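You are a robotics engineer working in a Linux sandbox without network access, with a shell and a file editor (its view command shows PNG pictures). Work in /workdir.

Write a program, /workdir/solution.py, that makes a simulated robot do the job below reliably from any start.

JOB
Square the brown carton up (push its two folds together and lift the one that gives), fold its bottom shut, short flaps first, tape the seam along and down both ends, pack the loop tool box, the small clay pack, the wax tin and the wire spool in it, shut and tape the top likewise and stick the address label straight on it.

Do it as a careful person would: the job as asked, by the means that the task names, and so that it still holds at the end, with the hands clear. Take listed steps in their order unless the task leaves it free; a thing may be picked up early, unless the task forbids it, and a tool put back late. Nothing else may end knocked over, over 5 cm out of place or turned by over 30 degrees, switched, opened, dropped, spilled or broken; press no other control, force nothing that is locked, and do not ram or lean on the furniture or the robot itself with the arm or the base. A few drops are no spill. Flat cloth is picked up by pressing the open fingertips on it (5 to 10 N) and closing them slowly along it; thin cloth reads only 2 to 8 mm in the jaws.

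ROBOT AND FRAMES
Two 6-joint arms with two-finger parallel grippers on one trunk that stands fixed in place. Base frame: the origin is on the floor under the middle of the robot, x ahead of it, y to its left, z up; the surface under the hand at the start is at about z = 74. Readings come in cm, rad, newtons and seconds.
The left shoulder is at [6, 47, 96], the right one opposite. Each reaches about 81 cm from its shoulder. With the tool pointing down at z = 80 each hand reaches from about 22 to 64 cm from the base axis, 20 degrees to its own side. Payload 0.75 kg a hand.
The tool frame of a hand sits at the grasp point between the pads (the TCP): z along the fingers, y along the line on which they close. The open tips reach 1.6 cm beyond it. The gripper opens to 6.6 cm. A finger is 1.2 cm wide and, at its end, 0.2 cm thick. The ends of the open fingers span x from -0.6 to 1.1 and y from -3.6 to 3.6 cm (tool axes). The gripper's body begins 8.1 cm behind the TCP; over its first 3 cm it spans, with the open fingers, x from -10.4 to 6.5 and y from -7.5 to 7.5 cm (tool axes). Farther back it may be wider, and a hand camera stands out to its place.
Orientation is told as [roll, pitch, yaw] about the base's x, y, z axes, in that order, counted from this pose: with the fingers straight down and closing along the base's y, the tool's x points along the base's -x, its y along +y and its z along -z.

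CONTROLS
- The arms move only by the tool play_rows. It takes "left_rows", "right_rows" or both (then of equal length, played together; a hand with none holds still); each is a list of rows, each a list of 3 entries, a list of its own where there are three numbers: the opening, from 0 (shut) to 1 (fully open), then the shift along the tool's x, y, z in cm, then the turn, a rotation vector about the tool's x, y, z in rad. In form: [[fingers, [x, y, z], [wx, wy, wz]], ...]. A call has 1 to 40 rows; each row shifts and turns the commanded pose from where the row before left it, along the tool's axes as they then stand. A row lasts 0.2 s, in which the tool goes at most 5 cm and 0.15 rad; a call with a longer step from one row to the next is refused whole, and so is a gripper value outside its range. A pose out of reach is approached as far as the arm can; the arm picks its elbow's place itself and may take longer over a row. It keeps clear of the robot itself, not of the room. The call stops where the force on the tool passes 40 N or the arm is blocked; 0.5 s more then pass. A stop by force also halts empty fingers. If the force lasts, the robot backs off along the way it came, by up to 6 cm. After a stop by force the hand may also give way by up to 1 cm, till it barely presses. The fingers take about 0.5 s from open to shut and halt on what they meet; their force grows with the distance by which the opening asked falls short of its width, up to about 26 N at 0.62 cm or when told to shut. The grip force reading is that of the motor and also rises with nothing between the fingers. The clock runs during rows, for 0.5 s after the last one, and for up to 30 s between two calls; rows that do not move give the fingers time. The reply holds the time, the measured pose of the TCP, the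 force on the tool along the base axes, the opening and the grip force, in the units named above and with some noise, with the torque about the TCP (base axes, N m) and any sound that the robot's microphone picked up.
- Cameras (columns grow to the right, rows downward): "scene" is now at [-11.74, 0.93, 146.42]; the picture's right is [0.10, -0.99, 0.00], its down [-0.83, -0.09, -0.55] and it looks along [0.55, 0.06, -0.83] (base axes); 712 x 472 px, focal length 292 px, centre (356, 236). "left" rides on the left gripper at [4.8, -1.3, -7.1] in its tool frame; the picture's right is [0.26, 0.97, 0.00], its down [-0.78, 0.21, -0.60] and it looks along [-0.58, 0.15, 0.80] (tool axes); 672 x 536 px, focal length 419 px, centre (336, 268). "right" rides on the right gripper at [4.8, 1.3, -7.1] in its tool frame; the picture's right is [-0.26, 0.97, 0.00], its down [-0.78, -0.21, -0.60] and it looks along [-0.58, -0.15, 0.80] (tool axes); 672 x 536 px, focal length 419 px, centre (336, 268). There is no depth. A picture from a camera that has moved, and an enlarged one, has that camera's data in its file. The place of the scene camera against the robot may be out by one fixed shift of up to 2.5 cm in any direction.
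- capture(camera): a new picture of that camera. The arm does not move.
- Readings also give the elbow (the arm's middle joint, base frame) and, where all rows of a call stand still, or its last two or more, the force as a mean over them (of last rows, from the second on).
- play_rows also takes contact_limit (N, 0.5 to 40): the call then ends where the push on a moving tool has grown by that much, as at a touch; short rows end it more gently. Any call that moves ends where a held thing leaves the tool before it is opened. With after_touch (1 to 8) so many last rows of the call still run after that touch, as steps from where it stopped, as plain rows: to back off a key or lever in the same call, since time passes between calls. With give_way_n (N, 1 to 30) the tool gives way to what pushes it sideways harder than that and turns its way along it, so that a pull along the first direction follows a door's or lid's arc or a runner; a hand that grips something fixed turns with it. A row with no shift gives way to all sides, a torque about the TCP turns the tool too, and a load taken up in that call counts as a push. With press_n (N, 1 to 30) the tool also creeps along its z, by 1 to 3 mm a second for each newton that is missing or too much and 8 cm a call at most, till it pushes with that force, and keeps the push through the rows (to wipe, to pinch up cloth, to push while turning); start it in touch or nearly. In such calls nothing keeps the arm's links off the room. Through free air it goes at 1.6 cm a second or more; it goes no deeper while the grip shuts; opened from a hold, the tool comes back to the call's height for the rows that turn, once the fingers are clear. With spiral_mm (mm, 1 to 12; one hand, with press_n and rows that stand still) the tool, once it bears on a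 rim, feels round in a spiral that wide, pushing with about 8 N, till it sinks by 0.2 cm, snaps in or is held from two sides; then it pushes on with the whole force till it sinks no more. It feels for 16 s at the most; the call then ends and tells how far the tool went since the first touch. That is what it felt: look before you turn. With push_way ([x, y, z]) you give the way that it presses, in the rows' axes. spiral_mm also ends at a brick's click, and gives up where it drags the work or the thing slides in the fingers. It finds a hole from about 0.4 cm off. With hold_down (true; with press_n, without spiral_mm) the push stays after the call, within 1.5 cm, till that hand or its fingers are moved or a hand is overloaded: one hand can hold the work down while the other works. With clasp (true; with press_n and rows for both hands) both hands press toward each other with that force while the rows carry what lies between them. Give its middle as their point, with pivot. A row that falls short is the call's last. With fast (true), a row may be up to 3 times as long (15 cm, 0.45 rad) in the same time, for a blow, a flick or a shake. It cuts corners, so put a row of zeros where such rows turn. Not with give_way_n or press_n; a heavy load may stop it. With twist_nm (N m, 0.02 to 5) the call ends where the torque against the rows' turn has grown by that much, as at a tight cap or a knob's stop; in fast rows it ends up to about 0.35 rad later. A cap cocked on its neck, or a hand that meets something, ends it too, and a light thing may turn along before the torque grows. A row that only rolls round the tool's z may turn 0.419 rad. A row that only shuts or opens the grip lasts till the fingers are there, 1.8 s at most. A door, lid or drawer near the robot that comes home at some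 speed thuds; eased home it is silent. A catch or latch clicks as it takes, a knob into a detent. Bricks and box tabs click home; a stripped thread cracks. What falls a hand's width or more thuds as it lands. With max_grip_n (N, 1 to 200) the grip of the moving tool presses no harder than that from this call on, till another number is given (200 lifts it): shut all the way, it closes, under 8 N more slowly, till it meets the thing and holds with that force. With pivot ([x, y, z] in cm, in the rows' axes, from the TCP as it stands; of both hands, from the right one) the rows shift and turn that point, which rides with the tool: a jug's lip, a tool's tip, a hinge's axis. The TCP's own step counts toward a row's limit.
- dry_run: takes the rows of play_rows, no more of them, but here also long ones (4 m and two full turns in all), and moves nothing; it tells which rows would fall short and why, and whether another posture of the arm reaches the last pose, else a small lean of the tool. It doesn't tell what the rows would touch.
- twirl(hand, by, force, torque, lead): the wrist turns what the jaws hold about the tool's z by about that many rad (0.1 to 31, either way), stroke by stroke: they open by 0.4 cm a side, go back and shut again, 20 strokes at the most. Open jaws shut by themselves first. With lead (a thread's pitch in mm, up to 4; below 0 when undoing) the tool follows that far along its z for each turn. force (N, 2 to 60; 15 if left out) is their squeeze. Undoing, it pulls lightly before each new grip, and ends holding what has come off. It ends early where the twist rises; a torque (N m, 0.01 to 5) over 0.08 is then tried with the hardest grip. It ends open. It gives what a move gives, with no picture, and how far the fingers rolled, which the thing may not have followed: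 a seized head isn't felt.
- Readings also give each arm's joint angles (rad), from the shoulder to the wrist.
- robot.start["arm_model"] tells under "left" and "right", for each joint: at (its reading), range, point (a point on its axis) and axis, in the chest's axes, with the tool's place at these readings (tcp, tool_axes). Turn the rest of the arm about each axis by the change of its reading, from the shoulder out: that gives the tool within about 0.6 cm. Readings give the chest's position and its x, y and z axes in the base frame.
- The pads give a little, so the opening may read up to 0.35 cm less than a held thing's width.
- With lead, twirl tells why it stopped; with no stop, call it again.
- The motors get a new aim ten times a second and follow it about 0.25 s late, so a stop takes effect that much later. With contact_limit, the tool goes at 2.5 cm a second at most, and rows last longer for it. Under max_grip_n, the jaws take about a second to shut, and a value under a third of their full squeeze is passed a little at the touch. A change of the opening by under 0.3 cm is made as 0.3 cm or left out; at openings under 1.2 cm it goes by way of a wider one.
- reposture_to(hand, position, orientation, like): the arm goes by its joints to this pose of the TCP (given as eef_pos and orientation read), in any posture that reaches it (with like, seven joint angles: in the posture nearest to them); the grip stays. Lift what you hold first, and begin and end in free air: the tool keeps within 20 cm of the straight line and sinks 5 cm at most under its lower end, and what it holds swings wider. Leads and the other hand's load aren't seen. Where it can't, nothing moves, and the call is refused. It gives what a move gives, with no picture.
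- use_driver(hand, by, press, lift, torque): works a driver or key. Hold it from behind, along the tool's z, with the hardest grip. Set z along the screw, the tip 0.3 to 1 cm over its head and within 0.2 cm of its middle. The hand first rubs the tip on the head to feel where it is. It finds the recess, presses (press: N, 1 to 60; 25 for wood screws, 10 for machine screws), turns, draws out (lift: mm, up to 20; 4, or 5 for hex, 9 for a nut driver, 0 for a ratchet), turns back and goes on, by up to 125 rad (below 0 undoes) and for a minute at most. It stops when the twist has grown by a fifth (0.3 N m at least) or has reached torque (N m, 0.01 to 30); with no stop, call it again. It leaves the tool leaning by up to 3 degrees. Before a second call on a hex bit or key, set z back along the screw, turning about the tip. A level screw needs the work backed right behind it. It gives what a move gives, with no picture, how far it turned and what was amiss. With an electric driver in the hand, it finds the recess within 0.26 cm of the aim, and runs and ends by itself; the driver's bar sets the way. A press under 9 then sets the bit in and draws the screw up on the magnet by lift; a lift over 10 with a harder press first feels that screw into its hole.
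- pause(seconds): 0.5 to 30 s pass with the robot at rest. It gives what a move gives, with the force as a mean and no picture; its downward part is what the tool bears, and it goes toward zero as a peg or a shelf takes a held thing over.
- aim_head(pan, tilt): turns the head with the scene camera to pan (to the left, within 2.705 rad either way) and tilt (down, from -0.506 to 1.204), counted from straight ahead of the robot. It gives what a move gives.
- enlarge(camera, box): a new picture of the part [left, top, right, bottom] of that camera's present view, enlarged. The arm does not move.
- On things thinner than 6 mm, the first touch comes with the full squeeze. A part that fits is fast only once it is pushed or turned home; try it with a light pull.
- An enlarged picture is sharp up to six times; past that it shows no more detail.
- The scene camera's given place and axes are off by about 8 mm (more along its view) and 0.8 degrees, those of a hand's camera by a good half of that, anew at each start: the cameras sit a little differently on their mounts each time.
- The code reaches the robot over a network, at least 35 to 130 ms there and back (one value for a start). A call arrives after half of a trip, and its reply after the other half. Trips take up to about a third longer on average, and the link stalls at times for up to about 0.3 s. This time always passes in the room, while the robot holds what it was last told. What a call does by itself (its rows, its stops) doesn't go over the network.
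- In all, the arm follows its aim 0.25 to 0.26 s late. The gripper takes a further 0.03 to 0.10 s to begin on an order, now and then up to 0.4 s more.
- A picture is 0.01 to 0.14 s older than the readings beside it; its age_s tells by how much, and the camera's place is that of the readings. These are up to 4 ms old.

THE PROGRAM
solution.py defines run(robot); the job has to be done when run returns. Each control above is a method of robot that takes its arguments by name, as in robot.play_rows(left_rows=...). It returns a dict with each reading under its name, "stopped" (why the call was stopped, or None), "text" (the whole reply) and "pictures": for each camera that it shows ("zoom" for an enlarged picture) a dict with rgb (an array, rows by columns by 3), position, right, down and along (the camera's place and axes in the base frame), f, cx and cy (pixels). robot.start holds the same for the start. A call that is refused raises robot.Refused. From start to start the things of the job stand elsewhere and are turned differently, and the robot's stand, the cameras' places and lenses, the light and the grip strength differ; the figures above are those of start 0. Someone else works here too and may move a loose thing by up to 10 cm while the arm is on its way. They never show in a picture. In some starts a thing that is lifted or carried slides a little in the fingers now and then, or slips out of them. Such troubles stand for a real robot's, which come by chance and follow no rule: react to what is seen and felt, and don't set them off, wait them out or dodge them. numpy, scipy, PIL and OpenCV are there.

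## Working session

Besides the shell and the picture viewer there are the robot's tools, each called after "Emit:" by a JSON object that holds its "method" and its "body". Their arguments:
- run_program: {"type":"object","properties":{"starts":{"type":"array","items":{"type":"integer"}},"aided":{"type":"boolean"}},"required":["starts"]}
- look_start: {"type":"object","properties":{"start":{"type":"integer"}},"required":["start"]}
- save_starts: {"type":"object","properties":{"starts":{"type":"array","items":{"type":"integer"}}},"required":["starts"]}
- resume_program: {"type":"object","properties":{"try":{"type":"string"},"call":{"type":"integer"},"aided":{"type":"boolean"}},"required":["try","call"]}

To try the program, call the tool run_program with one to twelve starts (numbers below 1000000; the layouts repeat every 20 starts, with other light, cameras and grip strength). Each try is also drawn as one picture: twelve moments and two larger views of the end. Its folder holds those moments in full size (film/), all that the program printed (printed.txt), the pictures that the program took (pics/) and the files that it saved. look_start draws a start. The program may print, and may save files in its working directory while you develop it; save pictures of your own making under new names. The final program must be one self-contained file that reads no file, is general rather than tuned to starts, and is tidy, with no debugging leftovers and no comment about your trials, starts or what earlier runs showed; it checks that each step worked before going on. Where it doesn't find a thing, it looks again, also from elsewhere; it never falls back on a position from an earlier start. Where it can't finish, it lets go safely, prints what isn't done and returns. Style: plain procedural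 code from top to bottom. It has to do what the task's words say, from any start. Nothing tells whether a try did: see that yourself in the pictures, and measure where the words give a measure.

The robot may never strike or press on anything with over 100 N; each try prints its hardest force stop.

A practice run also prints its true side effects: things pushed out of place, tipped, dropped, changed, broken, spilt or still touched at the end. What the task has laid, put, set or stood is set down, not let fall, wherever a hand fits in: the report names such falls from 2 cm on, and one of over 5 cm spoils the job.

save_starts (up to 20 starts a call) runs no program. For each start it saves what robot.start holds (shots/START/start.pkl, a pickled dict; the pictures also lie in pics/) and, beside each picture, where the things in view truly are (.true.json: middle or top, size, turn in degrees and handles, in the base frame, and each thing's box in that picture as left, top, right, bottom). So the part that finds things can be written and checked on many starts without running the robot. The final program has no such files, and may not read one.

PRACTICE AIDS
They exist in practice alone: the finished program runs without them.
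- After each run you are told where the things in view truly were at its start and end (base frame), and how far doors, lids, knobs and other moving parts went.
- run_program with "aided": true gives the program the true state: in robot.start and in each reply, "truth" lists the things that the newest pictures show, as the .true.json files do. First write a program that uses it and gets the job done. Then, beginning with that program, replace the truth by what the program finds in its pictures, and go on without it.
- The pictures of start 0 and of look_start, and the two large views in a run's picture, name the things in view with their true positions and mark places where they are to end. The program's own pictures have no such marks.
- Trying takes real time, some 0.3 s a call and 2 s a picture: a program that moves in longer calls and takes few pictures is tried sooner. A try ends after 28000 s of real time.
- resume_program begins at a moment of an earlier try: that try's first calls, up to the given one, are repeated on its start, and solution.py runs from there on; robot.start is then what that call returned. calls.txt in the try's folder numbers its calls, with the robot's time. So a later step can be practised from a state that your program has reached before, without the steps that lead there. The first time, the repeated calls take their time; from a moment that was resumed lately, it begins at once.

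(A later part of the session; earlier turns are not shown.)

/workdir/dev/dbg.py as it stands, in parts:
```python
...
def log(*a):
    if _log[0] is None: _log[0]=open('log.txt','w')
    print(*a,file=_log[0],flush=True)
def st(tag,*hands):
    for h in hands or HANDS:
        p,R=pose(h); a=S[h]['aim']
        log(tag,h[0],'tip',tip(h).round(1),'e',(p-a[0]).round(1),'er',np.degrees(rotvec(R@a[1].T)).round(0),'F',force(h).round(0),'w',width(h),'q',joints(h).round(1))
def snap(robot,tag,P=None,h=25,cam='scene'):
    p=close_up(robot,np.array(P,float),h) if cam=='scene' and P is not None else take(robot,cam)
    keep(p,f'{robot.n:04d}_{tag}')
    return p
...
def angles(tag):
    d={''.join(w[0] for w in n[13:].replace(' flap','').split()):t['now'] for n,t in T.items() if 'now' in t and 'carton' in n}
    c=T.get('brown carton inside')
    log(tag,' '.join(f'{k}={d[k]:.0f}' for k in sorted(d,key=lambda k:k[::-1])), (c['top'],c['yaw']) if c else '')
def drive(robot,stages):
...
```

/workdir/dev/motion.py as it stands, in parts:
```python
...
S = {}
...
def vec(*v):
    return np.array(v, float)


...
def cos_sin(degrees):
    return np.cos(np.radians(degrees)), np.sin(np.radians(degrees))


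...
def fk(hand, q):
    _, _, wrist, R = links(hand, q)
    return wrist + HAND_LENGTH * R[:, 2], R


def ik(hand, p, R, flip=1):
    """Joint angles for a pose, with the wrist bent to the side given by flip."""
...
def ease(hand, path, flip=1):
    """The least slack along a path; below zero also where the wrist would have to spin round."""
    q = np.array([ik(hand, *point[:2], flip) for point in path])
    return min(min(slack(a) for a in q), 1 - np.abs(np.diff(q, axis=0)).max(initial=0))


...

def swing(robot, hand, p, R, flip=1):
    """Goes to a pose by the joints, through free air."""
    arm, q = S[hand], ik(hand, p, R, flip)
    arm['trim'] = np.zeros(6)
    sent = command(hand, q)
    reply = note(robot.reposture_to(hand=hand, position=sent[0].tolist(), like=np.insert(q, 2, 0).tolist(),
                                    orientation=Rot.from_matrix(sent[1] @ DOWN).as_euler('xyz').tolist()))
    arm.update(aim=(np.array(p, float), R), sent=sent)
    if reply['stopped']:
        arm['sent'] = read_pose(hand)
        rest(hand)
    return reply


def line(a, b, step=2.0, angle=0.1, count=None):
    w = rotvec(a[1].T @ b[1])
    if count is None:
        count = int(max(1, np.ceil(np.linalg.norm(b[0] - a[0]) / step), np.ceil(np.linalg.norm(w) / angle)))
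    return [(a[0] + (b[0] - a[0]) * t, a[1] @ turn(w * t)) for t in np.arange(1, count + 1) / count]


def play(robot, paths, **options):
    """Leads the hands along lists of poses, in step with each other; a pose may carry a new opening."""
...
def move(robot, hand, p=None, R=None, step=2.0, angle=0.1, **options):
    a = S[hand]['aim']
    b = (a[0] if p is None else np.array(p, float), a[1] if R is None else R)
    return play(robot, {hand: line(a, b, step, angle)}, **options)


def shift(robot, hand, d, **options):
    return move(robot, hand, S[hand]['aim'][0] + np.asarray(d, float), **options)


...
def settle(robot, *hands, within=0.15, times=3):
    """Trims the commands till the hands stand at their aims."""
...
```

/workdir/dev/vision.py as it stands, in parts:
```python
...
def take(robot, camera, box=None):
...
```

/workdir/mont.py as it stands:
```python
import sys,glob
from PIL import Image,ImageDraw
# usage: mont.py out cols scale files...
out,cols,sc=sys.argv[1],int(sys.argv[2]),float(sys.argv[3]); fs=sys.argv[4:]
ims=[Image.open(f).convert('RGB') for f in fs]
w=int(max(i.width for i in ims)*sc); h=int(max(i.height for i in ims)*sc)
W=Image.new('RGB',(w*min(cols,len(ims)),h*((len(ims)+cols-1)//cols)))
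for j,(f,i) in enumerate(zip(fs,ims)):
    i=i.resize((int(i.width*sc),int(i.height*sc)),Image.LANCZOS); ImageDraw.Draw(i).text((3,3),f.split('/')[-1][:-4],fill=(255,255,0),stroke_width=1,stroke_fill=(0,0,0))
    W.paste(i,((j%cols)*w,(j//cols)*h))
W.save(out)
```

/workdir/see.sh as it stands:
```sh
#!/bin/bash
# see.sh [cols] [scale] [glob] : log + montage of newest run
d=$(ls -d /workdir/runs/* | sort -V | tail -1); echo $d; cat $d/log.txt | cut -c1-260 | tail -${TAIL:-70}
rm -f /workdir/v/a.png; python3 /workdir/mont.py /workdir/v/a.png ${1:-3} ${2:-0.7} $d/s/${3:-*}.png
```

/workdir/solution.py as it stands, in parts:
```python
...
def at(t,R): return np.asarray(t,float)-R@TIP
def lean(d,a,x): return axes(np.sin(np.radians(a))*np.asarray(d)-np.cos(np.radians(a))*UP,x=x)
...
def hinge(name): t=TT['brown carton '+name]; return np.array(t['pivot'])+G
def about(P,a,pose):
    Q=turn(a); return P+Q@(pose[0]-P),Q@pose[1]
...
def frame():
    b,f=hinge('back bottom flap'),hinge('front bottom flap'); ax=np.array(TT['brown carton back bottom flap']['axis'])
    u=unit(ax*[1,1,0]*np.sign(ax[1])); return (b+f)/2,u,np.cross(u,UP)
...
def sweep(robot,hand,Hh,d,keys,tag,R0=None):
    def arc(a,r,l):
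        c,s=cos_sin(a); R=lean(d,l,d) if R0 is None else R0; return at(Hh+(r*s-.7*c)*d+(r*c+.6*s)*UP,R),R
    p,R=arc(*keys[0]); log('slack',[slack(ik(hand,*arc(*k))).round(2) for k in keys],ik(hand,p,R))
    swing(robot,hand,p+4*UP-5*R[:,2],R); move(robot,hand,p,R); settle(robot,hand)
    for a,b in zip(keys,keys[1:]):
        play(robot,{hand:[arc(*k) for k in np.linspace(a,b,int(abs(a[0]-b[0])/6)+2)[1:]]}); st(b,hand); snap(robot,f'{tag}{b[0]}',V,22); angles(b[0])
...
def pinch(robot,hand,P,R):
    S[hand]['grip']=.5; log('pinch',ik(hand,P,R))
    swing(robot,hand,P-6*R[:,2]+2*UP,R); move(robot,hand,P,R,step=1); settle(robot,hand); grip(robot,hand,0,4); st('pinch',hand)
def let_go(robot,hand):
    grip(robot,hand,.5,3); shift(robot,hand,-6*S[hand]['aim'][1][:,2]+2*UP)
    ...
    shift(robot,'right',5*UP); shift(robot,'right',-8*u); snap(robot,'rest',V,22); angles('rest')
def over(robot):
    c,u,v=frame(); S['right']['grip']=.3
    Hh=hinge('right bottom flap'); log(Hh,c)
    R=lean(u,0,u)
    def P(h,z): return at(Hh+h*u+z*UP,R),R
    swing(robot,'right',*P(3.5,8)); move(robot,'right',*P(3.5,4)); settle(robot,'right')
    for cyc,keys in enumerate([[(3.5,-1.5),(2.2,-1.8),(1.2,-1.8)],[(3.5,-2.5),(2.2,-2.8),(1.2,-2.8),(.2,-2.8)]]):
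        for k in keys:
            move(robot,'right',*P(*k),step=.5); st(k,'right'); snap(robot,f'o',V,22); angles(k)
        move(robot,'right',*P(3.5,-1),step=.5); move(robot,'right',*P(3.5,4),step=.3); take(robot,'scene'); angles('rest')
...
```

```bash
cd /workdir; ./see.sh 4 0.6
```

```text
/workdir/runs/040_start6
[ 39.7 -24.4  90.8] [ 37.   -13.55  91.2 ]
(3.5, -1.5) r tip [ 38.8 -20.8  90. ] e [-0.   0.2  0.7] er [ 1. -0. -1.] F [ 1. -0. 16.] w 1.96 q [0.7 0.3 1.7 0.  1.2 2. ]
(3.5, -1.5) bb=-0 fb=0 lb=52 rb=108 bt=1 rt=0 bw=92 lw=88 rw=88 ([36.0, -13.7, 90.6], -76.0)
(2.2, -1.8) r tip [ 38.7 -21.   90.1] e [-0.5  1.2  1.1] er [ 2. -1. -1.] F [ 4. 13. 14.] w 1.94 q [0.7 0.3 1.7 0.  1.1 2. ]
(2.2, -1.8) bb=-0 fb=0 lb=52 rb=107 bt=1 rt=0 bw=93 lw=87 rw=87 ([35.9, -13.8, 90.6], -77.0)
(1.2, -1.8) r tip [ 38.8 -21.4  90.2] e [-0.7  1.8  1.2] er [ 3. -1. -0.] F [ 1. 15. 11.] w 1.96 q [0.6 0.2 1.7 0.  1.1 2. ]
(1.2, -1.8) bb=-0 fb=-0 lb=52 rb=107 bt=1 rt=0 bw=93 lw=87 rw=87 ([36.0, -13.9, 90.6], -78.0)
rest bb=-0 fb=-0 lb=52 rb=62 ft=3 rt=0 bw=93 lw=87 rw=87 ([36.1, -13.9, 90.6], -77.0)
(3.5, -2.5) r tip [ 38.8 -20.6  88.8] e [-0.   0.4  0.5] er [ 1. -0. -0.] F [1. 0. 7.] w 1.94 q [0.7 0.3 1.7 0.  1.1 2. ]
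(3.5, -2.5) bb=-0 fb=-0 lb=52 rb=122 bt=1 rt=0 bw=93 lw=87 rw=87 ([36.1, -13.9, 90.6], -77.0)
(2.2, -2.8) r tip [ 38.6 -21.   88.4] e [-0.6  1.2  0.4] er [ 2. -0. -0.] F [ 3. 12.  4.] w 1.96 q [0.7 0.3 1.7 0.  1.1 2. ]
(2.2, -2.8) bb=-0 fb=-0 lb=52 rb=127 bt=1 rt=0 bw=93 lw=87 rw=87 ([36.0, -14.0, 90.6], -78.0)
(1.2, -2.8) r tip [ 38.5 -21.3  88.4] e [-0.9  1.9  0.4] er [2. 0. 0.] F [ 0. 16.  5.] w 1.96 q [0.6 0.3 1.8 0.  1.1 2. ]
(1.2, -2.8) bb=-1 fb=-0 lb=52 rb=127 bt=1 rt=0 bw=93 lw=87 rw=87 ([35.9, -14.2, 90.6], -79.0)
(0.2, -2.8) r tip [ 38.6 -21.7  88.7] e [-1.1  2.4  0.7] er [3. 0. 0.] F [-2. 21.  6.] w 1.97 q [0.6 0.3 1.8 0.  1.1 1.9]
(0.2, -2.8) bb=-2 fb=-1 lb=52 rb=127 bt=1 rt=0 bw=93 lw=87 rw=87 ([35.9, -14.4, 90.6], -80.0)
rest bb=-2 fb=-0 lb=52 rb=74 ft=1 rt=0 bw=93 lw=87 rw=87 ([36.1, -14.0, 90.6], -77.0)
== done over call 207 t 270.6
```

View /workdir/v/a.png

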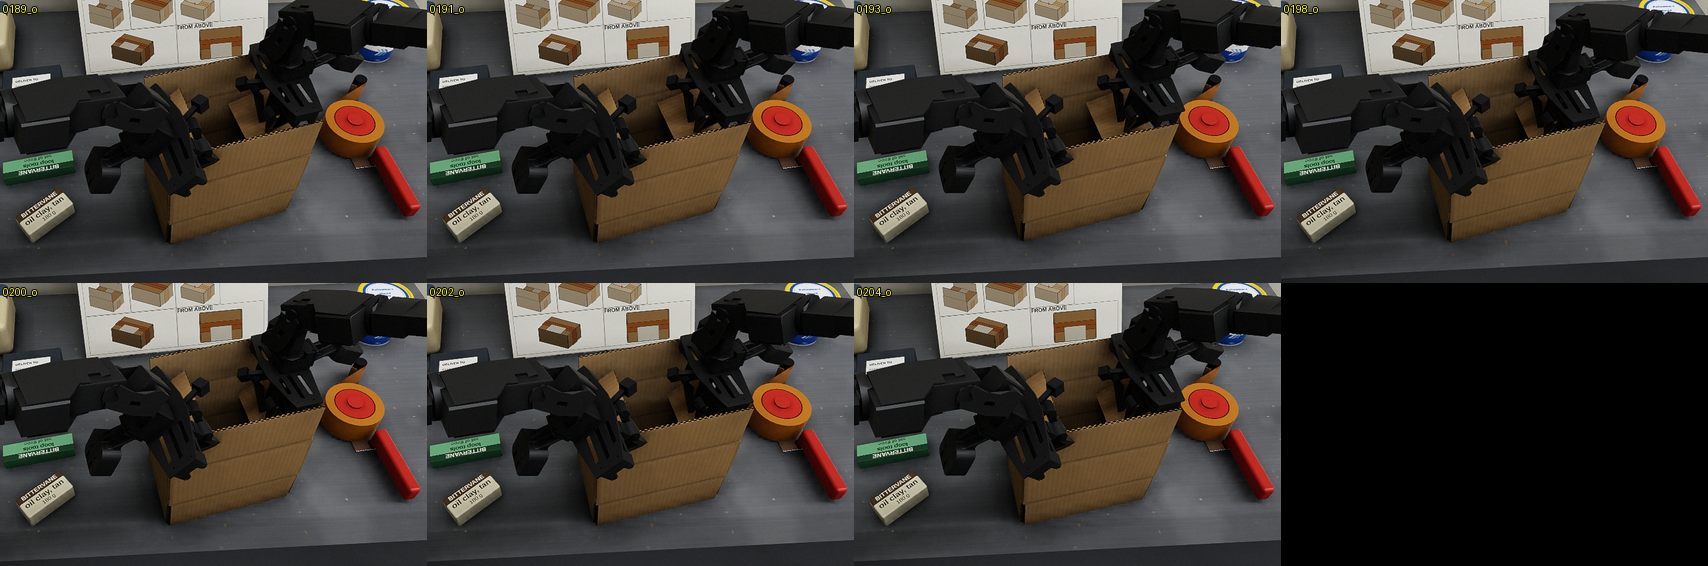

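```bash
cd /workdir; python3 - <<'E'
s=open('solution.py').read()
s=s[:s.index('def over')]+'''def crease(robot,name,d,yaw):
    Hh=hinge(name); R=lean(d,0,rz(yaw)@d); S['right']['grip']=0
    def arc(a,r=3.6):
        c,s=cos_sin(a); return at(Hh+(r*s-.5*c)*d+(r*c+.3*s)*UP,R),R
    p,_=arc(45); swing(robot,'right',p+7*UP,R); move(robot,'right',p); settle(robot,'right')
    for lo,hi in ((45,110),(110,130),(130,145),(145,160)):
        play(robot,{'right':[arc(a) for a in np.linspace(lo,hi,8)[1:]]}); st(hi,'right'); take(robot,'scene'); angles(hi)
    snap(robot,'deep',V,22); robot.pause(seconds=10)
    play(robot,{'right':[arc(a) for a in np.linspace(160,60,25)[1:]]}); shift(robot,'right',9*UP); snap(robot,'rest',V,22); angles('rest')
def over(robot):
    c,u,v=frame()
    crease(robot,'right bottom flap',u,-45)
    let_go(robot,'left'); swing(robot,'left',PARK['left'],DOWN); take(robot,'scene'); c,u,v=frame()
    crease(robot,'left bottom flap',-u,45)
def long1(robot):
    take(robot,'scene'); c,u,v=frame(); Hh=c+7.65*v
    R=lean(u,30,u); P=Hh+5.8*UP-3*u
    pinch(robot,'right',P,R); angles('pinched')
    for lo,hi in ((0,15),(15,30),(30,45)):
        path=[about(Hh,-u*np.radians(a),(P,R)) for a in np.linspace(lo,hi,6)[1:]]; log(ease('right',path))
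        play(robot,{'right':path}); st(hi,'right'); snap(robot,'long',V,22); angles(hi)
def run(robot): drive(robot,[calib,drag,sq1,sq2,sq3,stand,short1,short2,over,long1])
'''
open('solution.py','w').write(s)
E
```

```text
(no output)
```

Emit:
{"method": "resume_program", "body": {"try": "037_start6", "call": 182, "aided": true}}

```text
start 6: the program ran to its end; ended at 330 s after 52 calls; force stops 0; side effects: kit carton back bottom is still touched; kit carton front bottom is still touched; picture: runs/041_start6/film.png
truly, at the start (base frame, cm): brown carton middle [43.0, -10.7, 74.2], turned -80.0 degrees; loop tool box middle [42.2, 18.3, 75.2], turned 100.0 degrees; brown carton inside top [38.9, -11.4, 81.8], turned -80.0 degrees; small clay pack middle [31.9, 14.1, 75.6], turned -54.0 degrees; wax tin middle [39.5, 36.2, 75.3], turned -137.0 degrees; wire spool middle [30.4, 30.6, 75.7], turned 36.0 degrees; address label middle [55.0, 20.1, 81.5], turned -83.0 degrees; brown carton left bottom flap middle [34.3, -8.7, 74.8], turned to 0.0 degrees (shut 90.0, open 0.0); lid middle [41.0, 47.5, 84.6], turned -90.0 degrees; brown carton front bottom flap middle [34.5, -12.2, 74.2], turned to 0.0 degrees (shut 90.0, open 0.0); brown carton left wall middle [42.4, -7.2, 74.8], turned to 2.0 degrees (shut 90.0, open 0.0); brown carton left top flap middle [50.5, -5.8, 74.8], turned to 0.0 degrees (shut 90.0, open 0.0); brown carton front top flap middle [51.5, -9.2, 74.2], turned to 0.0 degrees (shut 90.0, open 0.0); shellac tub middle [41.0, 47.5, 79.4], turned -90.0 degrees; brown carton back bottom flap middle [37.1, -27.0, 75.1], turned to 0.0 degrees (shut 90.0, open 0.0); brown carton back wall middle [45.6, -25.5, 75.1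], turned to 178.0 degrees (shut 90.0, open 0.0)
truly, at the end (base frame, cm): brown carton middle [27.5, -13.1, 86.4], turned -79.0 degrees; loop tool box middle [42.2, 18.4, 75.2], turned 100.0 degrees; brown carton inside top [35.0, -11.7, 90.7], turned -79.0 degrees; small clay pack middle [32.0, 16.1, 75.6], turned -51.0 degrees; wax tin middle [39.5, 36.2, 75.3], turned -137.0 degrees; wire spool middle [30.4, 30.6, 75.7], turned 36.0 degrees; address label middle [55.0, 20.1, 81.5], turned -83.0 degrees; brown carton back bottom flap middle [40.1, -11.4, 94.2], turned to 41.4 degrees (shut 90.0, open 0.0); brown carton right bottom flap middle [36.5, -19.2, 90.8], turned to 91.9 degrees (shut 90.0, open 0.0); brown carton back wall middle [42.7, -10.9, 86.6], turned to 92.6 degrees (shut 90.0, open 0.0); brown carton left bottom flap middle [33.5, -4.7, 91.3], turned to 84.1 degrees (shut 90.0, open 0.0); brown carton front bottom flap middle [27.3, -13.1, 95.0], turned to -1.6 degrees (shut 90.0, open 0.0); brown carton right wall middle [37.1, -23.0, 86.5], turned to 87.4 degrees (shut 90.0, open 0.0); brown carton left wall middle [33.0, -1.0, 86.5], turned to 87.4 degrees (shut 90.0, open 0.0); brown carton back top flap middle [42.7, -10.9, 78.0], turned to 1.3 degrees (shut 90.0, open 0.0); brown carton right top flap middle [37.2, -22.9, 78.2], turned to 0.4 degrees (shut 90.0, open 0.0)
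truly, parts that move: brown carton left bottom flap turns from 90 (shut) to 0 (open) degrees: 0 at the start, 0 to 138.8 on the way, 84.1 at the end; brown carton front bottom flap turns from 90 (shut) to 0 (open) degrees: 0 at the start, -1.6 to 0.3 on the way, -1.6 at the end; brown carton left wall turns from 90 (shut) to 0 (open) degrees: 2 at the start, 2 to 88.2 on the way, 87.4 at the end; brown carton left top flap turns from 90 (shut) to 0 (open) degrees: 0 at the start, 0 to 0.4 on the way, 0.3 at the end; brown carton front top flap turns from 90 (shut) to 0 (open) degrees: 0 at the start, 0 to 1.9 on the way, 0.5 at the end; brown carton back bottom flap turns from 90 (shut) to 0 (open) degrees: 0 at the start, -0.5 to 41.4 on the way, 41.4 at the end; brown carton back wall turns from 90 (shut) to 0 (open) degrees: 178 at the start, 91.8 to 178 on the way, 92.6 at the end; brown carton right bottom flap turns from 90 (shut) to 0 (open) degrees: 56.3 at the start, 56.3 to 151.8 on the way, 91.9 at the end
```

```bash
cd /workdir; ./see.sh 4 0.6
```

```text
/workdir/runs/041_start6
110 r tip [ 39.  -21.1  90.3] e [ 0.1 -0.2  0.4] er [ 0. -1.  0.] F [ 1. -2.  8.] w 0.0 q [ 0.7  0.3  1.7 -0.   1.2  2.8]
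110 bb=-0 fb=0 lb=52 rb=105 bt=1 rt=0 bw=92 lw=88 rw=88 ([36.0, -13.7, 90.6], -76.0)
130 r tip [ 39.1 -21.4  89.3] e [ 0.1 -0.   0.6] er [ 0. -1.  1.] F [-0.  2.  8.] w 0.0 q [ 0.7  0.3  1.7 -0.   1.1  2.8]
130 bb=-0 fb=0 lb=52 rb=125 bt=1 rt=0 bw=92 lw=88 rw=88 ([36.0, -13.7, 90.6], -76.0)
145 r tip [ 39.  -21.8  88.4] e [-0.1  0.2  0.4] er [ 0. -0.  0.] F [0. 4. 6.] w 0.0 q [0.6 0.3 1.7 0.  1.1 2.8]
145 bb=-0 fb=0 lb=52 rb=137 bt=1 rt=0 bw=93 lw=87 rw=87 ([36.0, -13.7, 90.6], -76.0)
160 r tip [ 39.  -22.3  87.9] e [-0.3  0.4  0.3] er [ 1. -0.  0.] F [-1.  5.  3.] w 0.0 q [0.6 0.3 1.8 0.  1.1 2.7]
160 bb=-0 fb=-0 lb=52 rb=148 bt=1 rt=0 bw=93 lw=87 rw=87 ([36.0, -13.7, 90.6], -76.0)
rest bb=-0 fb=-0 lb=52 rb=113 ft=1 lt=0 bw=93 lw=87 rw=87 ([36.1, -13.7, 90.6], -76.0)
110 r tip [35.3 -5.4 90.7] e [-0.1  0.2  0.9] er [ 1. -0.  0.] F [ 0. -0.  9.] w 0.0 q [ 1.   0.6  1.2  0.   1.3 -1.6]
110 bb=-0 fb=0 lb=99 rb=92 bt=2 ft=0 lt=0 bw=93 lw=87 ([36.0, -13.4, 90.6], -79.0)
130 r tip [35.3 -5.1 89.5] e [-0.1  0.1  0.8] er [ 1. -0. -0.] F [-5. -8.  6.] w 0.0 q [ 1.   0.6  1.2  0.   1.3 -1.6]
130 bb=-0 fb=0 lb=128 rb=92 bt=2 ft=0 lt=0 bw=93 lw=87 ([36.0, -13.4, 90.6], -79.0)
145 r tip [35.2 -4.5 88.8] e [0.  0.1 0.7] er [ 1. -0. -0.] F [-3. -7.  4.] w 0.0 q [ 1.   0.6  1.2  0.   1.3 -1.6]
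145 bb=-0 fb=0 lb=136 rb=92 bt=2 ft=0 lt=0 bw=93 lw=87 ([35.9, -12.3, 91.2], -79.0)
160 r tip [35.1 -3.6 88.2] e [0.1 0.2 0.7] er [ 1. -1. -0.] F [-6. -7.  3.] w 0.0 q [ 1.   0.6  1.2  0.   1.3 -1.6]
160 bb=-0 fb=0 lb=139 rb=92 bt=2 ft=0 lt=0 bw=93 lw=87 ([35.6, -10.8, 92.0], -79.0)
rest bb=-0 fb=0 lb=84 rb=92 ft=0 lt=0 bw=93 lw=87 rw=87 ([35.6, -11.5, 90.6], -79.0)
== done over call 221 t 313.6
pinch [0.54 0.43 1.36 0.53 1.21 1.76]
pinch r tip [ 44.4 -12.2  95.5] e [-0.1 -0.1 -0.3] er [-0.  0. -0.] F [ 4.  2. -0.] w 0.24 q [0.5 0.4 1.4 0.5 1.2 1.8]
pinched bb=-0 fb=0 lb=84 rb=92 bt=1 rt=0 bw=93 lw=87 rw=87 ([35.5, -11.5, 90.6], -79.0)
0.7063763237879547
15 r tip [ 43.3 -12.4  95.5] e [ 0.  -0.1 -0.1] er [-0.  1. -1.] F [6. 4. 2.] w 0.26 q [0.6 0.3 1.7 0.5 0.9 1.6]
15 bb=11 fb=0 lb=84 rb=92 bt=1 rt=0 bw=93 lw=87 rw=87 ([35.2, -11.6, 90.7], -79.0)
0.33620218825043424
30 r tip [ 42.2 -12.5  95.3] e [-0.   0.   0.2] er [ 0.  0. -1.] F [7. 4. 2.] w 0.27 q [0.6 0.1 1.9 0.6 0.5 1.5]
30 bb=26 fb=0 lb=84 rb=92 bt=1 rt=0 bw=93 lw=87 rw=87 ([35.0, -11.6, 90.7], -79.0)
-0.015427266048429061
45 r tip [ 41.2 -12.8  94.5] e [-0.2 -0.2  0.1] er [ 0.  0. -0.] F [5. 4. 2.] w 0.27 q [0.7 0.1 2.1 1.4 0.1 0.5]
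45 bb=41 fb=-2 lb=84 rb=92 bt=1 rt=0 bw=93 lw=87 rw=87 ([34.9, -11.7, 90.7], -79.0)
== done long1 call 234 t 329.4
```

View /workdir/v/a.png

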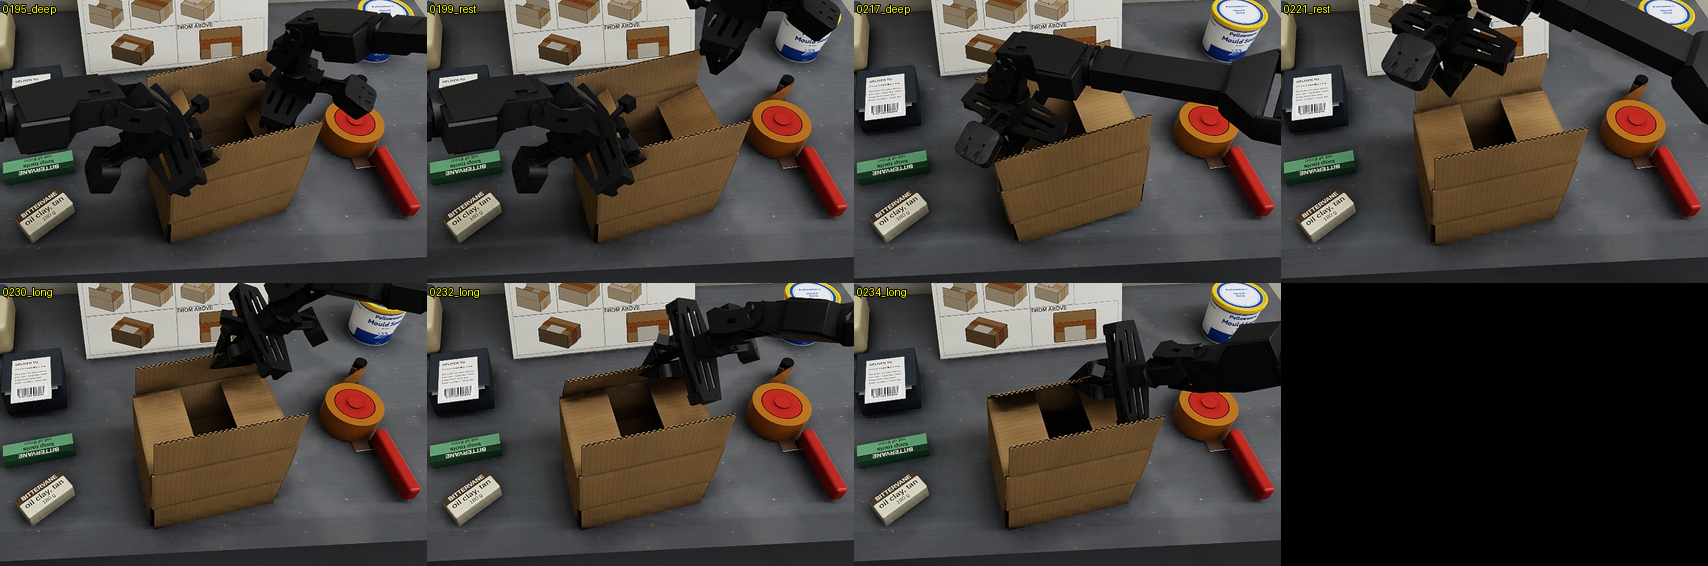

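```bash
cd /workdir; cat dev/exp_gun1.py; python3 - <<'E'
s=open('solution.py').read()
s=s[:s.index('def long1')]+'''LK=[(-15,6,0),(45,6,0),(92,5.5,0),(100,5.5,0)]
def long1(robot):
    take(robot,'scene'); c,u,v=frame()
    pinch(robot,'left',c-7.65*v+7*u+5.8*UP,lean(-u,45,-u))
    S['right']['grip']=0
    sweep(robot,'right',c+7.65*v-3*u,-v,LK,'f',lean(u,25,-v))
    let_go(robot,'left'); S['left']['grip']=0; take(robot,'scene'); c,u,v=frame()
    sweep(robot,'left',c-7.65*v+3*u,v,LK,'n',lean(-u,35,v))
    robot.pause(seconds=8)
    shift(robot,'right',9*UP+3*v); swing(robot,'right',PARK['right'],DOWN)
    shift(robot,'left',9*UP-3*v); snap(robot,'rest',V,22); angles('rest')
def hold(robot):
    c,u,v=frame(); R=lean(-u,45,-u); S['left']['grip']=1
    def P(a): 
        cs,sn=cos_sin(a); return at(c+7.5*u+(5.3*cs+.3)*UP,R),R,min(1,2*(7.65-5.3*sn-.2)/6.6)
    swing(robot,'left',*P(0)[:2]); settle(robot,'left')
    play(robot,{'left':[P(a) for a in np.linspace(40,100,10)]}); st('held','left'); snap(robot,'held',V,22); angles('held')
def run(robot): drive(robot,[calib,drag,sq1,sq2,sq3,stand,short1,short2,over,long1,hold])
'''
open('solution.py','w').write(s)
E
echo "041_start6 over" > resume.txt
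```

```text
import sys; sys.path.insert(0,'/workdir/dev')
from dbg import *
ROLLER=vec(-18.8,-3.73,-0.7)
def gunpose(c,lean,travel=vec(-1,0,0)):
    z=np.cross(travel,UP); a=np.radians(lean)
    R=axes(z,x=UP*np.cos(a)+travel*np.sin(a))
    return np.array(c)-R@ROLLER,R
def park(robot):
    swing(robot,'right',[30,-50,105],DOWN); swing(robot,'left',[30,50,105],DOWN)
    note(robot.aim_head(pan=-0.15,tilt=0.8))
def pick(robot):
    R=rz(10.5)@DOWN
    P=vec(44.8,-40.5,76.4)
    move(robot,'right',P+[0,0,12],R); settle(robot,'right',P+[0,0,10],R)
    move(robot,'right',S['aim']['right'][0]*[1,1,0]+[0,0,76.2],step=1.5); st('down','right')
    grip(robot,'right',0,4); st('shut','right')
    snap(robot,'shut',cam='right')
    p0,R0=S['aim']['right']
    nose=vec(-19.5,-3.73,2.3); N=p0+R0@nose; path=[]
    for t in np.linspace(0,1,13)[1:]:
        R=R0@ry(-0*t)
        R=rz(-10.5*t)@turn(R0[:,0]*np.radians(-90*t))@R0
        R=ry(55*min(1,t*1.3))@R
        path.append((N+[0,0,1.0*min(1,3*t)+8*max(0,t-.6)/.4]-R@nose,R))
        log(path[-1][0],ik('right',*path[-1]))
    full=[]; a=S['aim']['right']
    for b in path: full+=line(a,b,4.5,.145); a=b
    play(robot,{'right':full[:len(full)//2]}); snap(robot,'half',[52,-40,85],20)
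    play(robot,{'right':full[len(full)//2:]}); snap(robot,'up',[52,-40,85],20)
    p,R=gunpose([48,-20,88],10)
    move(robot,'right',p,R); st('hang','right')
    snap(robot,'hang',cam='right'); snap(robot,'hang',[48,-20,100],20)
def hold(robot):
    S['grip']['left']=0
    move(robot,'left',[48,8,90],rx(-30)@DOWN)
    move(robot,'left',[48,1,80])
    shift(robot,'left',[0,0,-6],step=.4,contact_limit=8); st('hold','left')
    shift(robot,'left',[0,0,-1]); st('hold','left')
def tape(robot):
    for lean in (10,-25,45):
        move(robot,'right',*gunpose([53,-16,84],lean))
        shift(robot,'right',[0,0,-10],step=.4,contact_limit=8)
        shift(robot,'right',[0,0,-1.5]); st('touch','right')
        snap(robot,'touch',[53,-16,77],6)
        shift(robot,'right',[-6,0,0],step=.5); st('pull','right')
        snap(robot,'pull',[47,-16,77],6)
        shift(robot,'right',[0,0,6],step=.5); st('lift','right')
        snap(robot,'lift',[50,-16,78],9)
def run(robot): drive(robot,[park,pick,hold,tape])
```

Emit:
{"method": "resume_program", "body": {"try": "041_start6", "call": 221, "aided": true}}

```text
start 6: the program ran to its end; ended at 314 s after 2 calls; force stops 0; side effects: none; picture: runs/042_start6/film.png
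truly, at the start (base frame, cm): brown carton middle [43.0, -10.7, 74.2], turned -80.0 degrees; loop tool box middle [42.2, 18.3, 75.2], turned 100.0 degrees; brown carton inside top [38.9, -11.4, 81.8], turned -80.0 degrees; small clay pack middle [31.9, 14.1, 75.6], turned -54.0 degrees; wax tin middle [39.5, 36.2, 75.3], turned -137.0 degrees; wire spool middle [30.4, 30.6, 75.7], turned 36.0 degrees; address label middle [55.0, 20.1, 81.5], turned -83.0 degrees; brown carton left bottom flap middle [34.3, -8.7, 74.8], turned to 0.0 degrees (shut 90.0, open 0.0); lid middle [41.0, 47.5, 84.6], turned -90.0 degrees; brown carton front bottom flap middle [34.5, -12.2, 74.2], turned to 0.0 degrees (shut 90.0, open 0.0); brown carton left wall middle [42.4, -7.2, 74.8], turned to 2.0 degrees (shut 90.0, open 0.0); brown carton left top flap middle [50.5, -5.8, 74.8], turned to 0.0 degrees (shut 90.0, open 0.0); brown carton front top flap middle [51.5, -9.2, 74.2], turned to 0.0 degrees (shut 90.0, open 0.0); shellac tub middle [41.0, 47.5, 79.4], turned -90.0 degrees; brown carton back bottom flap middle [37.1, -27.0, 75.1], turned to 0.0 degrees (shut 90.0, open 0.0); brown carton back wall middle [45.6, -25.5, 75.1], turned to 178.0 degrees (shut 90.0, open 0.0)
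truly, at the end (base frame, cm): brown carton middle [28.0, -13.0, 86.4], turned -79.0 degrees; loop tool box middle [42.2, 18.4, 75.2], turned 100.0 degrees; brown carton inside top [35.6, -11.5, 90.6], turned -79.0 degrees; small clay pack middle [32.0, 16.1, 75.6], turned -51.0 degrees; wax tin middle [39.5, 36.2, 75.3], turned -137.0 degrees; wire spool middle [30.4, 30.6, 75.7], turned 36.0 degrees; address label middle [55.0, 20.1, 81.5], turned -83.0 degrees; brown carton left bottom flap middle [34.1, -4.6, 91.2], turned to 84.2 degrees (shut 90.0, open 0.0); brown carton front bottom flap middle [28.0, -13.0, 95.0], turned to 0.0 degrees (shut 90.0, open 0.0); brown carton back bottom flap middle [43.3, -10.7, 95.0], turned to -0.5 degrees (shut 90.0, open 0.0); brown carton left wall middle [33.6, -0.9, 86.4], turned to 87.4 degrees (shut 90.0, open 0.0); brown carton right bottom flap middle [37.2, -19.1, 90.7], turned to 91.9 degrees (shut 90.0, open 0.0); brown carton back wall middle [43.2, -10.7, 86.4], turned to 92.6 degrees (shut 90.0, open 0.0); brown carton right wall middle [37.8, -22.8, 86.4], turned to 87.4 degrees (shut 90.0, open 0.0); brown carton left top flap middle [33.6, -0.9, 78.2], turned to 0.3 degrees (shut 90.0, open 0.0); brown carton front top flap middle [28.1, -13.0, 77.8], turned to 0.5 degrees (shut 90.0, open 0.0)
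truly, parts that move: brown carton left bottom flap turns from 90 (shut) to 0 (open) degrees: 0 at the start, 0 to 138.8 on the way, 84.2 at the end; brown carton front bottom flap turns from 90 (shut) to 0 (open) degrees: 0 at the start, -0.2 to 0.3 on the way, 0 at the end; brown carton left wall turns from 90 (shut) to 0 (open) degrees: 2 at the start, 2 to 88.2 on the way, 87.4 at the end; brown carton left top flap turns from 90 (shut) to 0 (open) degrees: 0 at the start, 0 to 0.4 on the way, 0.3 at the end; brown carton front top flap turns from 90 (shut) to 0 (open) degrees: 0 at the start, 0 to 1.9 on the way, 0.5 at the end; brown carton back bottom flap turns from 90 (shut) to 0 (open) degrees: 0 at the start, -0.5 to 0 on the way, -0.5 at the end; brown carton back wall turns from 90 (shut) to 0 (open) degrees: 178 at the start, 91.8 to 178 on the way, 92.6 at the end; brown carton right bottom flap turns from 90 (shut) to 0 (open) degrees: 56.3 at the start, 56.3 to 151.8 on the way, 91.9 at the end
EXC ^^^
  File "/workdir/dev/dbg.py", line 11, in g
    r=f(**k)
           ~~~~~~~~~~~~^^
Refused: it found no way there; nothing moved
```

```bash
cd /workdir; ./see.sh 4 0.6
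```

```text
/workdir/runs/042_start6
pinch [1.12 0.34 1.6  0.42 0.46 2.57]
Traceback (most recent call last):
  File "/workdir/dev/dbg.py", line 52, in drive
    s(robot)
    ~^^^^^^^
  File "solution.py", line 84, in long1
    pinch(robot,'left',c-7.65*v+7*u+5.8*UP,lean(-u,45,-u))
    ~~~~~^^^^^^^^^^^^^^^^^^^^^^^^^^^^^^^^^^^^^^^^^^^^^^^^^
  File "solution.py", line 58, in pinch
    swing(robot,hand,P-6*R[:,2]+2*UP,R); move(robot,hand,P,R,step=1); settle(robot,hand); grip(robot,hand,0,4); st('pinch',hand)
    ~~~~~^^^^^^^^^^^^^^^^^^^^^^^^^^^^^^
  File "/workdir/dev/motion.py", line 202, in swing
    reply = note(robot.reposture_to(hand=hand, position=sent[0].tolist(), like=np.insert(q, 2, 0).tolist(),
                 ~~~~~~~~~~~~~~~~~~^^^^^^^^^^^^^^^^^^^^^^^^^^^^^^^^^^^^^^^^^^^^^^^^^^^^^^^^^^^^^^^^^^^^^^^^
  File "/workdir/dev/dbg.py", line 11, in g
    r=f(**k)
Refused: it found no way there; nothing moved
Traceback (most recent call last):
  File "/workdir/mont.py", line 5, in <module>
    ims=[Image.open(f).convert('RGB') for f in fs]
         ~~~~~~~~~~^^^
FileNotFoundError: [Errno 2] No such file or directory: '/workdir/runs/042_start6/s/*.png'
```

View /workdir/v/a.png

```text
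The path /workdir/v/a.png does not exist. Please provide a valid path.
```

```bash
cd /workdir; python3 - <<'E'
s=open('dev/motion.py').read()
a=s.index('def swing('); b=s.index('def line(')
s=s[:a]+'''def swing(robot, hand, p, R):
    """Goes to a pose by the joints, through free air, never below the straight line."""
    arm = S[hand]
    start, goal = arm['q'], ik(hand, p, R)
    low, path = arm['aim'][0][2], []
    for t in np.linspace(0, 1, 2 + int(np.abs((goal - start) * vec(2, 2, 1.5, 1, 1, 1)).max() / 0.12))[1:]:
        place, facing = fk(hand, start + (goal - start) * t)
        place[2] = max(place[2], low + (p[2] - low) * t)
        path.append((place, facing))
    arm['trim'] = np.zeros(6)
    return play(robot, {hand: path})


'''+s[b:]
open('dev/motion.py','w').write(s)
E
```

```text
(no output)
```

Emit:
{"method": "resume_program", "body": {"try": "041_start6", "call": 221, "aided": true}}

```text
start 6: the program ran to its end; ended at 393 s after 41 calls; force stops 0; side effects: kit carton back bottom is still touched; picture: runs/043_start6/film.png
truly, at the start (base frame, cm): brown carton middle [43.0, -10.7, 74.2], turned -80.0 degrees; loop tool box middle [42.2, 18.3, 75.2], turned 100.0 degrees; brown carton inside top [38.9, -11.4, 81.8], turned -80.0 degrees; small clay pack middle [31.9, 14.1, 75.6], turned -54.0 degrees; wax tin middle [39.5, 36.2, 75.3], turned -137.0 degrees; wire spool middle [30.4, 30.6, 75.7], turned 36.0 degrees; address label middle [55.0, 20.1, 81.5], turned -83.0 degrees; brown carton left bottom flap middle [34.3, -8.7, 74.8], turned to 0.0 degrees (shut 90.0, open 0.0); lid middle [41.0, 47.5, 84.6], turned -90.0 degrees; brown carton front bottom flap middle [34.5, -12.2, 74.2], turned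 to 0.0 degrees (shut 90.0, open 0.0); brown carton left wall middle [42.4, -7.2, 74.8], turned to 2.0 degrees (shut 90.0, open 0.0); brown carton left top flap middle [50.5, -5.8, 74.8], turned to 0.0 degrees (shut 90.0, open 0.0); brown carton front top flap middle [51.5, -9.2, 74.2], turned to 0.0 degrees (shut 90.0, open 0.0); shellac tub middle [41.0, 47.5, 79.4], turned -90.0 degrees; brown carton back bottom flap middle [37.1, -27.0, 75.1], turned to 0.0 degrees (shut 90.0, open 0.0); brown carton back wall middle [45.6, -25.5, 75.1], turned to 178.0 degrees (shut 90.0, open 0.0)
truly, at the end (base frame, cm): brown carton middle [32.2, -10.8, 86.4], turned -94.0 degrees; loop tool box middle [42.2, 18.4, 75.2], turned 100.0 degrees; brown carton inside top [39.9, -11.3, 90.6], turned -94.0 degrees; small clay pack middle [32.0, 16.1, 75.6], turned -51.0 degrees; wax tin middle [39.5, 36.2, 75.3], turned -137.0 degrees; wire spool middle [30.4, 30.6, 75.7], turned 36.0 degrees; address label middle [55.0, 20.1, 81.5], turned -83.0 degrees; brown carton left bottom flap middle [40.2, -4.3, 90.9], turned to 89.4 degrees (shut 90.0, open 0.0); brown carton left wall middle [40.7, -0.5, 86.4], turned to 87.4 degrees (shut 90.0, open 0.0); brown carton back bottom flap middle [43.7, -12.3, 91.4], turned to 87.6 degrees (shut 90.0, open 0.0); brown carton front bottom flap middle [32.5, -10.8, 95.0], turned to 3.4 degrees (shut 90.0, open 0.0); brown carton back wall middle [47.5, -12.6, 86.4], turned to 92.6 degrees (shut 90.0, open 0.0); brown carton left top flap middle [40.7, -0.5, 78.2], turned to 0.3 degrees (shut 90.0, open 0.0); brown carton right bottom flap middle [39.5, -19.0, 90.7], turned to 91.7 degrees (shut 90.0, open 0.0); brown carton front top flap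 middle [32.3, -10.8, 77.8], turned to 0.9 degrees (shut 90.0, open 0.0); brown carton right wall middle [39.0, -22.8, 86.4], turned to 87.4 degrees (shut 90.0, open 0.0)
truly, parts that move: brown carton left bottom flap turns from 90 (shut) to 0 (open) degrees: 0 at the start, 0 to 90 on the way, 89.4 at the end; brown carton front bottom flap turns from 90 (shut) to 0 (open) degrees: 0 at the start, 0 to 10.6 on the way, 3.4 at the end; brown carton left wall turns from 90 (shut) to 0 (open) degrees: 2 at the start, 2 to 91.1 on the way, 87.4 at the end; brown carton left top flap turns from 90 (shut) to 0 (open) degrees: 0 at the start, 0 to 0.3 on the way, 0.3 at the end; brown carton front top flap turns from 90 (shut) to 0 (open) degrees: 0 at the start, -3 to 3.2 on the way, 0.9 at the end; brown carton back bottom flap turns from 90 (shut) to 0 (open) degrees: 0 at the start, -0.5 to 90.3 on the way, 87.6 at the end; brown carton back wall turns from 90 (shut) to 0 (open) degrees: 178 at the start, 88.9 to 178 on the way, 92.6 at the end; brown carton right bottom flap turns from 90 (shut) to 0 (open) degrees: 91.9 at the start, 91.7 to 91.9 on the way, 91.7 at the end
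```

```bash
cd /workdir; ./see.sh 4 0.6
```

```text
/workdir/runs/043_start6
pinch [1.12 0.34 1.6  0.42 0.46 2.57]
pinch l tip [28.1 -7.6 96. ] e [ 0.1 -0.2 -0. ] er [-0.  0.  0.] F [-2.  5.  1.] w 0.24 q [1.1 0.3 1.6 0.4 0.5 2.6]
slack [np.float64(0.66), np.float64(0.81), np.float64(0.89), np.float64(0.87)] [0.54 0.51 1.15 0.42 1.34 0.28]
(45, 6, 0) r tip [ 42.  -14.3  96.4] e [ 1.  -0.5  0.6] er [ 1. -1. -1.] F [15.  4.  4.] w 0.0 q [0.6 0.3 1.5 0.4 1.2 0.3]
45 bb=14 fb=7 lb=84 rb=92 bt=1 ft=3 bw=92 lw=88 rw=88 ([33.8, -13.1, 91.0], -86.0)
(92, 5.5, 0) r tip [ 40.2 -14.4  93.1] e [ 0.9 -0.4  1.5] er [ 2. -2. -1.] F [ 7. -1. 12.] w 0.0 q [0.6 0.3 1.6 0.5 1.  0.2]
92 bb=61 fb=4 lb=87 rb=92 bt=2 rt=0 bw=92 lw=88 rw=88 ([33.4, -13.2, 90.6], -87.0)
(100, 5.5, 0) r tip [ 40.1 -14.4  92.2] e [ 0.8 -0.3  1.4] er [ 1. -1. -1.] F [ 6. -2. 10.] w 0.0 q [0.6 0.3 1.7 0.5 1.  0.2]
100 bb=78 fb=4 lb=88 rb=92 bt=3 rt=0 bw=92 lw=88 rw=88 ([33.6, -13.2, 90.6], -86.0)
slack [np.float64(0.67), np.float64(0.65), np.float64(0.59), np.float64(0.58)] [ 1.2   0.48  1.27  0.24  0.82 -1.99]
(45, 6, 0) l tip [ 29.6 -10.7  95.9] e [-0.8 -0.3  0. ] er [-0.  1. -1.] F [-8.  8. -1.] w 0.0 q [ 1.1  0.6  1.2  0.3  0.9 -2.1]
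45 bb=90 fb=11 lb=90 rb=92 bt=3 rt=0 bw=89 lw=91 rw=91 ([36.2, -12.6, 90.6], -101.0)
(92, 5.5, 0) l tip [ 31.2 -10.8  92.5] e [-0.9 -0.4  0.9] er [-1. -0. -1.] F [-4. -0.  9.] w 0.0 q [ 1.1  0.6  1.2  0.4  0.8 -2.2]
92 bb=90 fb=10 lb=90 rb=92 bt=9 ft=-2 bw=89 lw=91 rw=91 ([38.5, -12.7, 90.6], -106.0)
(100, 5.5, 0) l tip [ 31.3 -10.9  92.3] e [-0.9 -0.5  1.4] er [-1. -1. -2.] F [-5.  2. 12.] w 0.0 q [ 1.1  0.6  1.2  0.4  0.8 -2.2]
100 bb=90 fb=10 lb=90 rb=92 bt=10 ft=-3 bw=89 lw=91 rw=91 ([38.7, -12.7, 90.6], -106.0)
rest bb=53 fb=3 lb=88 rb=92 ft=-0 lt=0 bw=93 lw=87 rw=87 ([40.5, -11.5, 90.6], -96.0)
== done long1 call 256 t 379.3
held l tip [42.7 -4.3 92. ] e [ 0.4 -0.2  1.4] er [-2. -1.  0.] F [ 2. -0.  8.] w 4.32 q [0.8 0.7 1.2 0.8 0.9 1.8]
held bb=88 fb=3 lb=89 rb=92 bt=0 ft=1 lt=0 bw=93 lw=87 ([39.9, -11.3, 90.6], -94.0)
== done hold call 262 t 392.6
```

View /workdir/v/a.png

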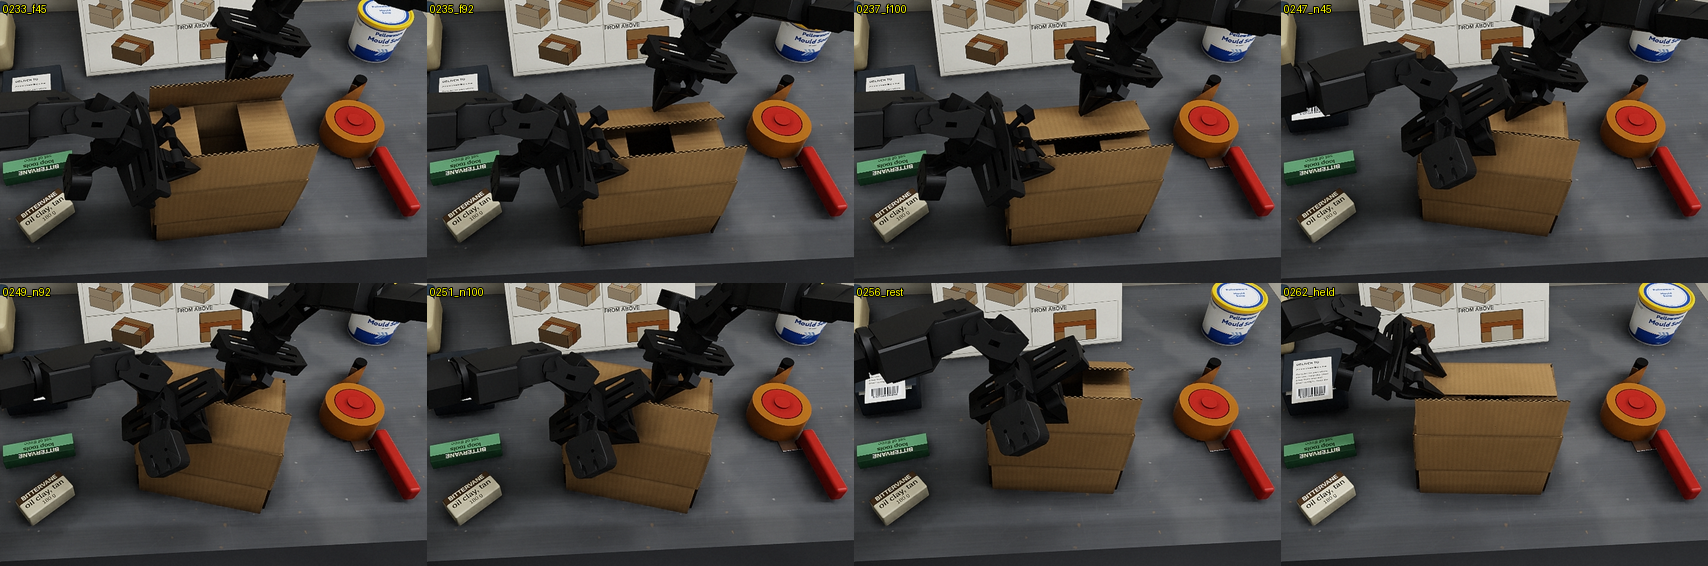

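```bash
cd /workdir; python3 - <<'E'
s=open('solution.py').read()
a=s.index('LK=['); b=s.index('def hold(')
s=s[:a]+'''def long1(robot):
    take(robot,'scene'); c,u,v=frame()
    def arc(h,a,r):
        k=SIGN[h]; d=-k*v; R=lean(k*u,45,d); cs,sn=cos_sin(a)
        return at(c-7.65*d-k*.6*u+(r*sn-1.0*cs)*d+(r*cs+.3*sn)*UP,R),R
    for h in HANDS:
        S[h]['grip']=0; p,R=arc(h,-12,5.8); log(h,ik(h,p,R),ik(h,*arc(h,90,5.5)))
        swing(robot,h,p+6*UP-2*R[:,2],R); move(robot,h,p)
    settle(robot,*HANDS)
    for lo,hi in ((-12,20),(20,45),(45,70),(70,90),(90,103)):
        play(robot,{h:[arc(h,a,np.interp(a,[0,90],[5.8,5.2])) for a in np.linspace(lo,hi,7)[1:]] for h in HANDS}); st(hi); snap(robot,'both',V,22); angles(hi)
    robot.pause(seconds=6)
    play(robot,{h:[arc(h,a,5.4) for a in np.linspace(100,30,9)] for h in HANDS})
    shift(robot,'right',6*UP-4*u); swing(robot,'right',PARK['right'],DOWN)
    shift(robot,'left',6*UP+4*u); snap(robot,'rest',V,22); angles('rest')
'''+s[b:]
open('solution.py','w').write(s)
E
```

```text
(no output)
```

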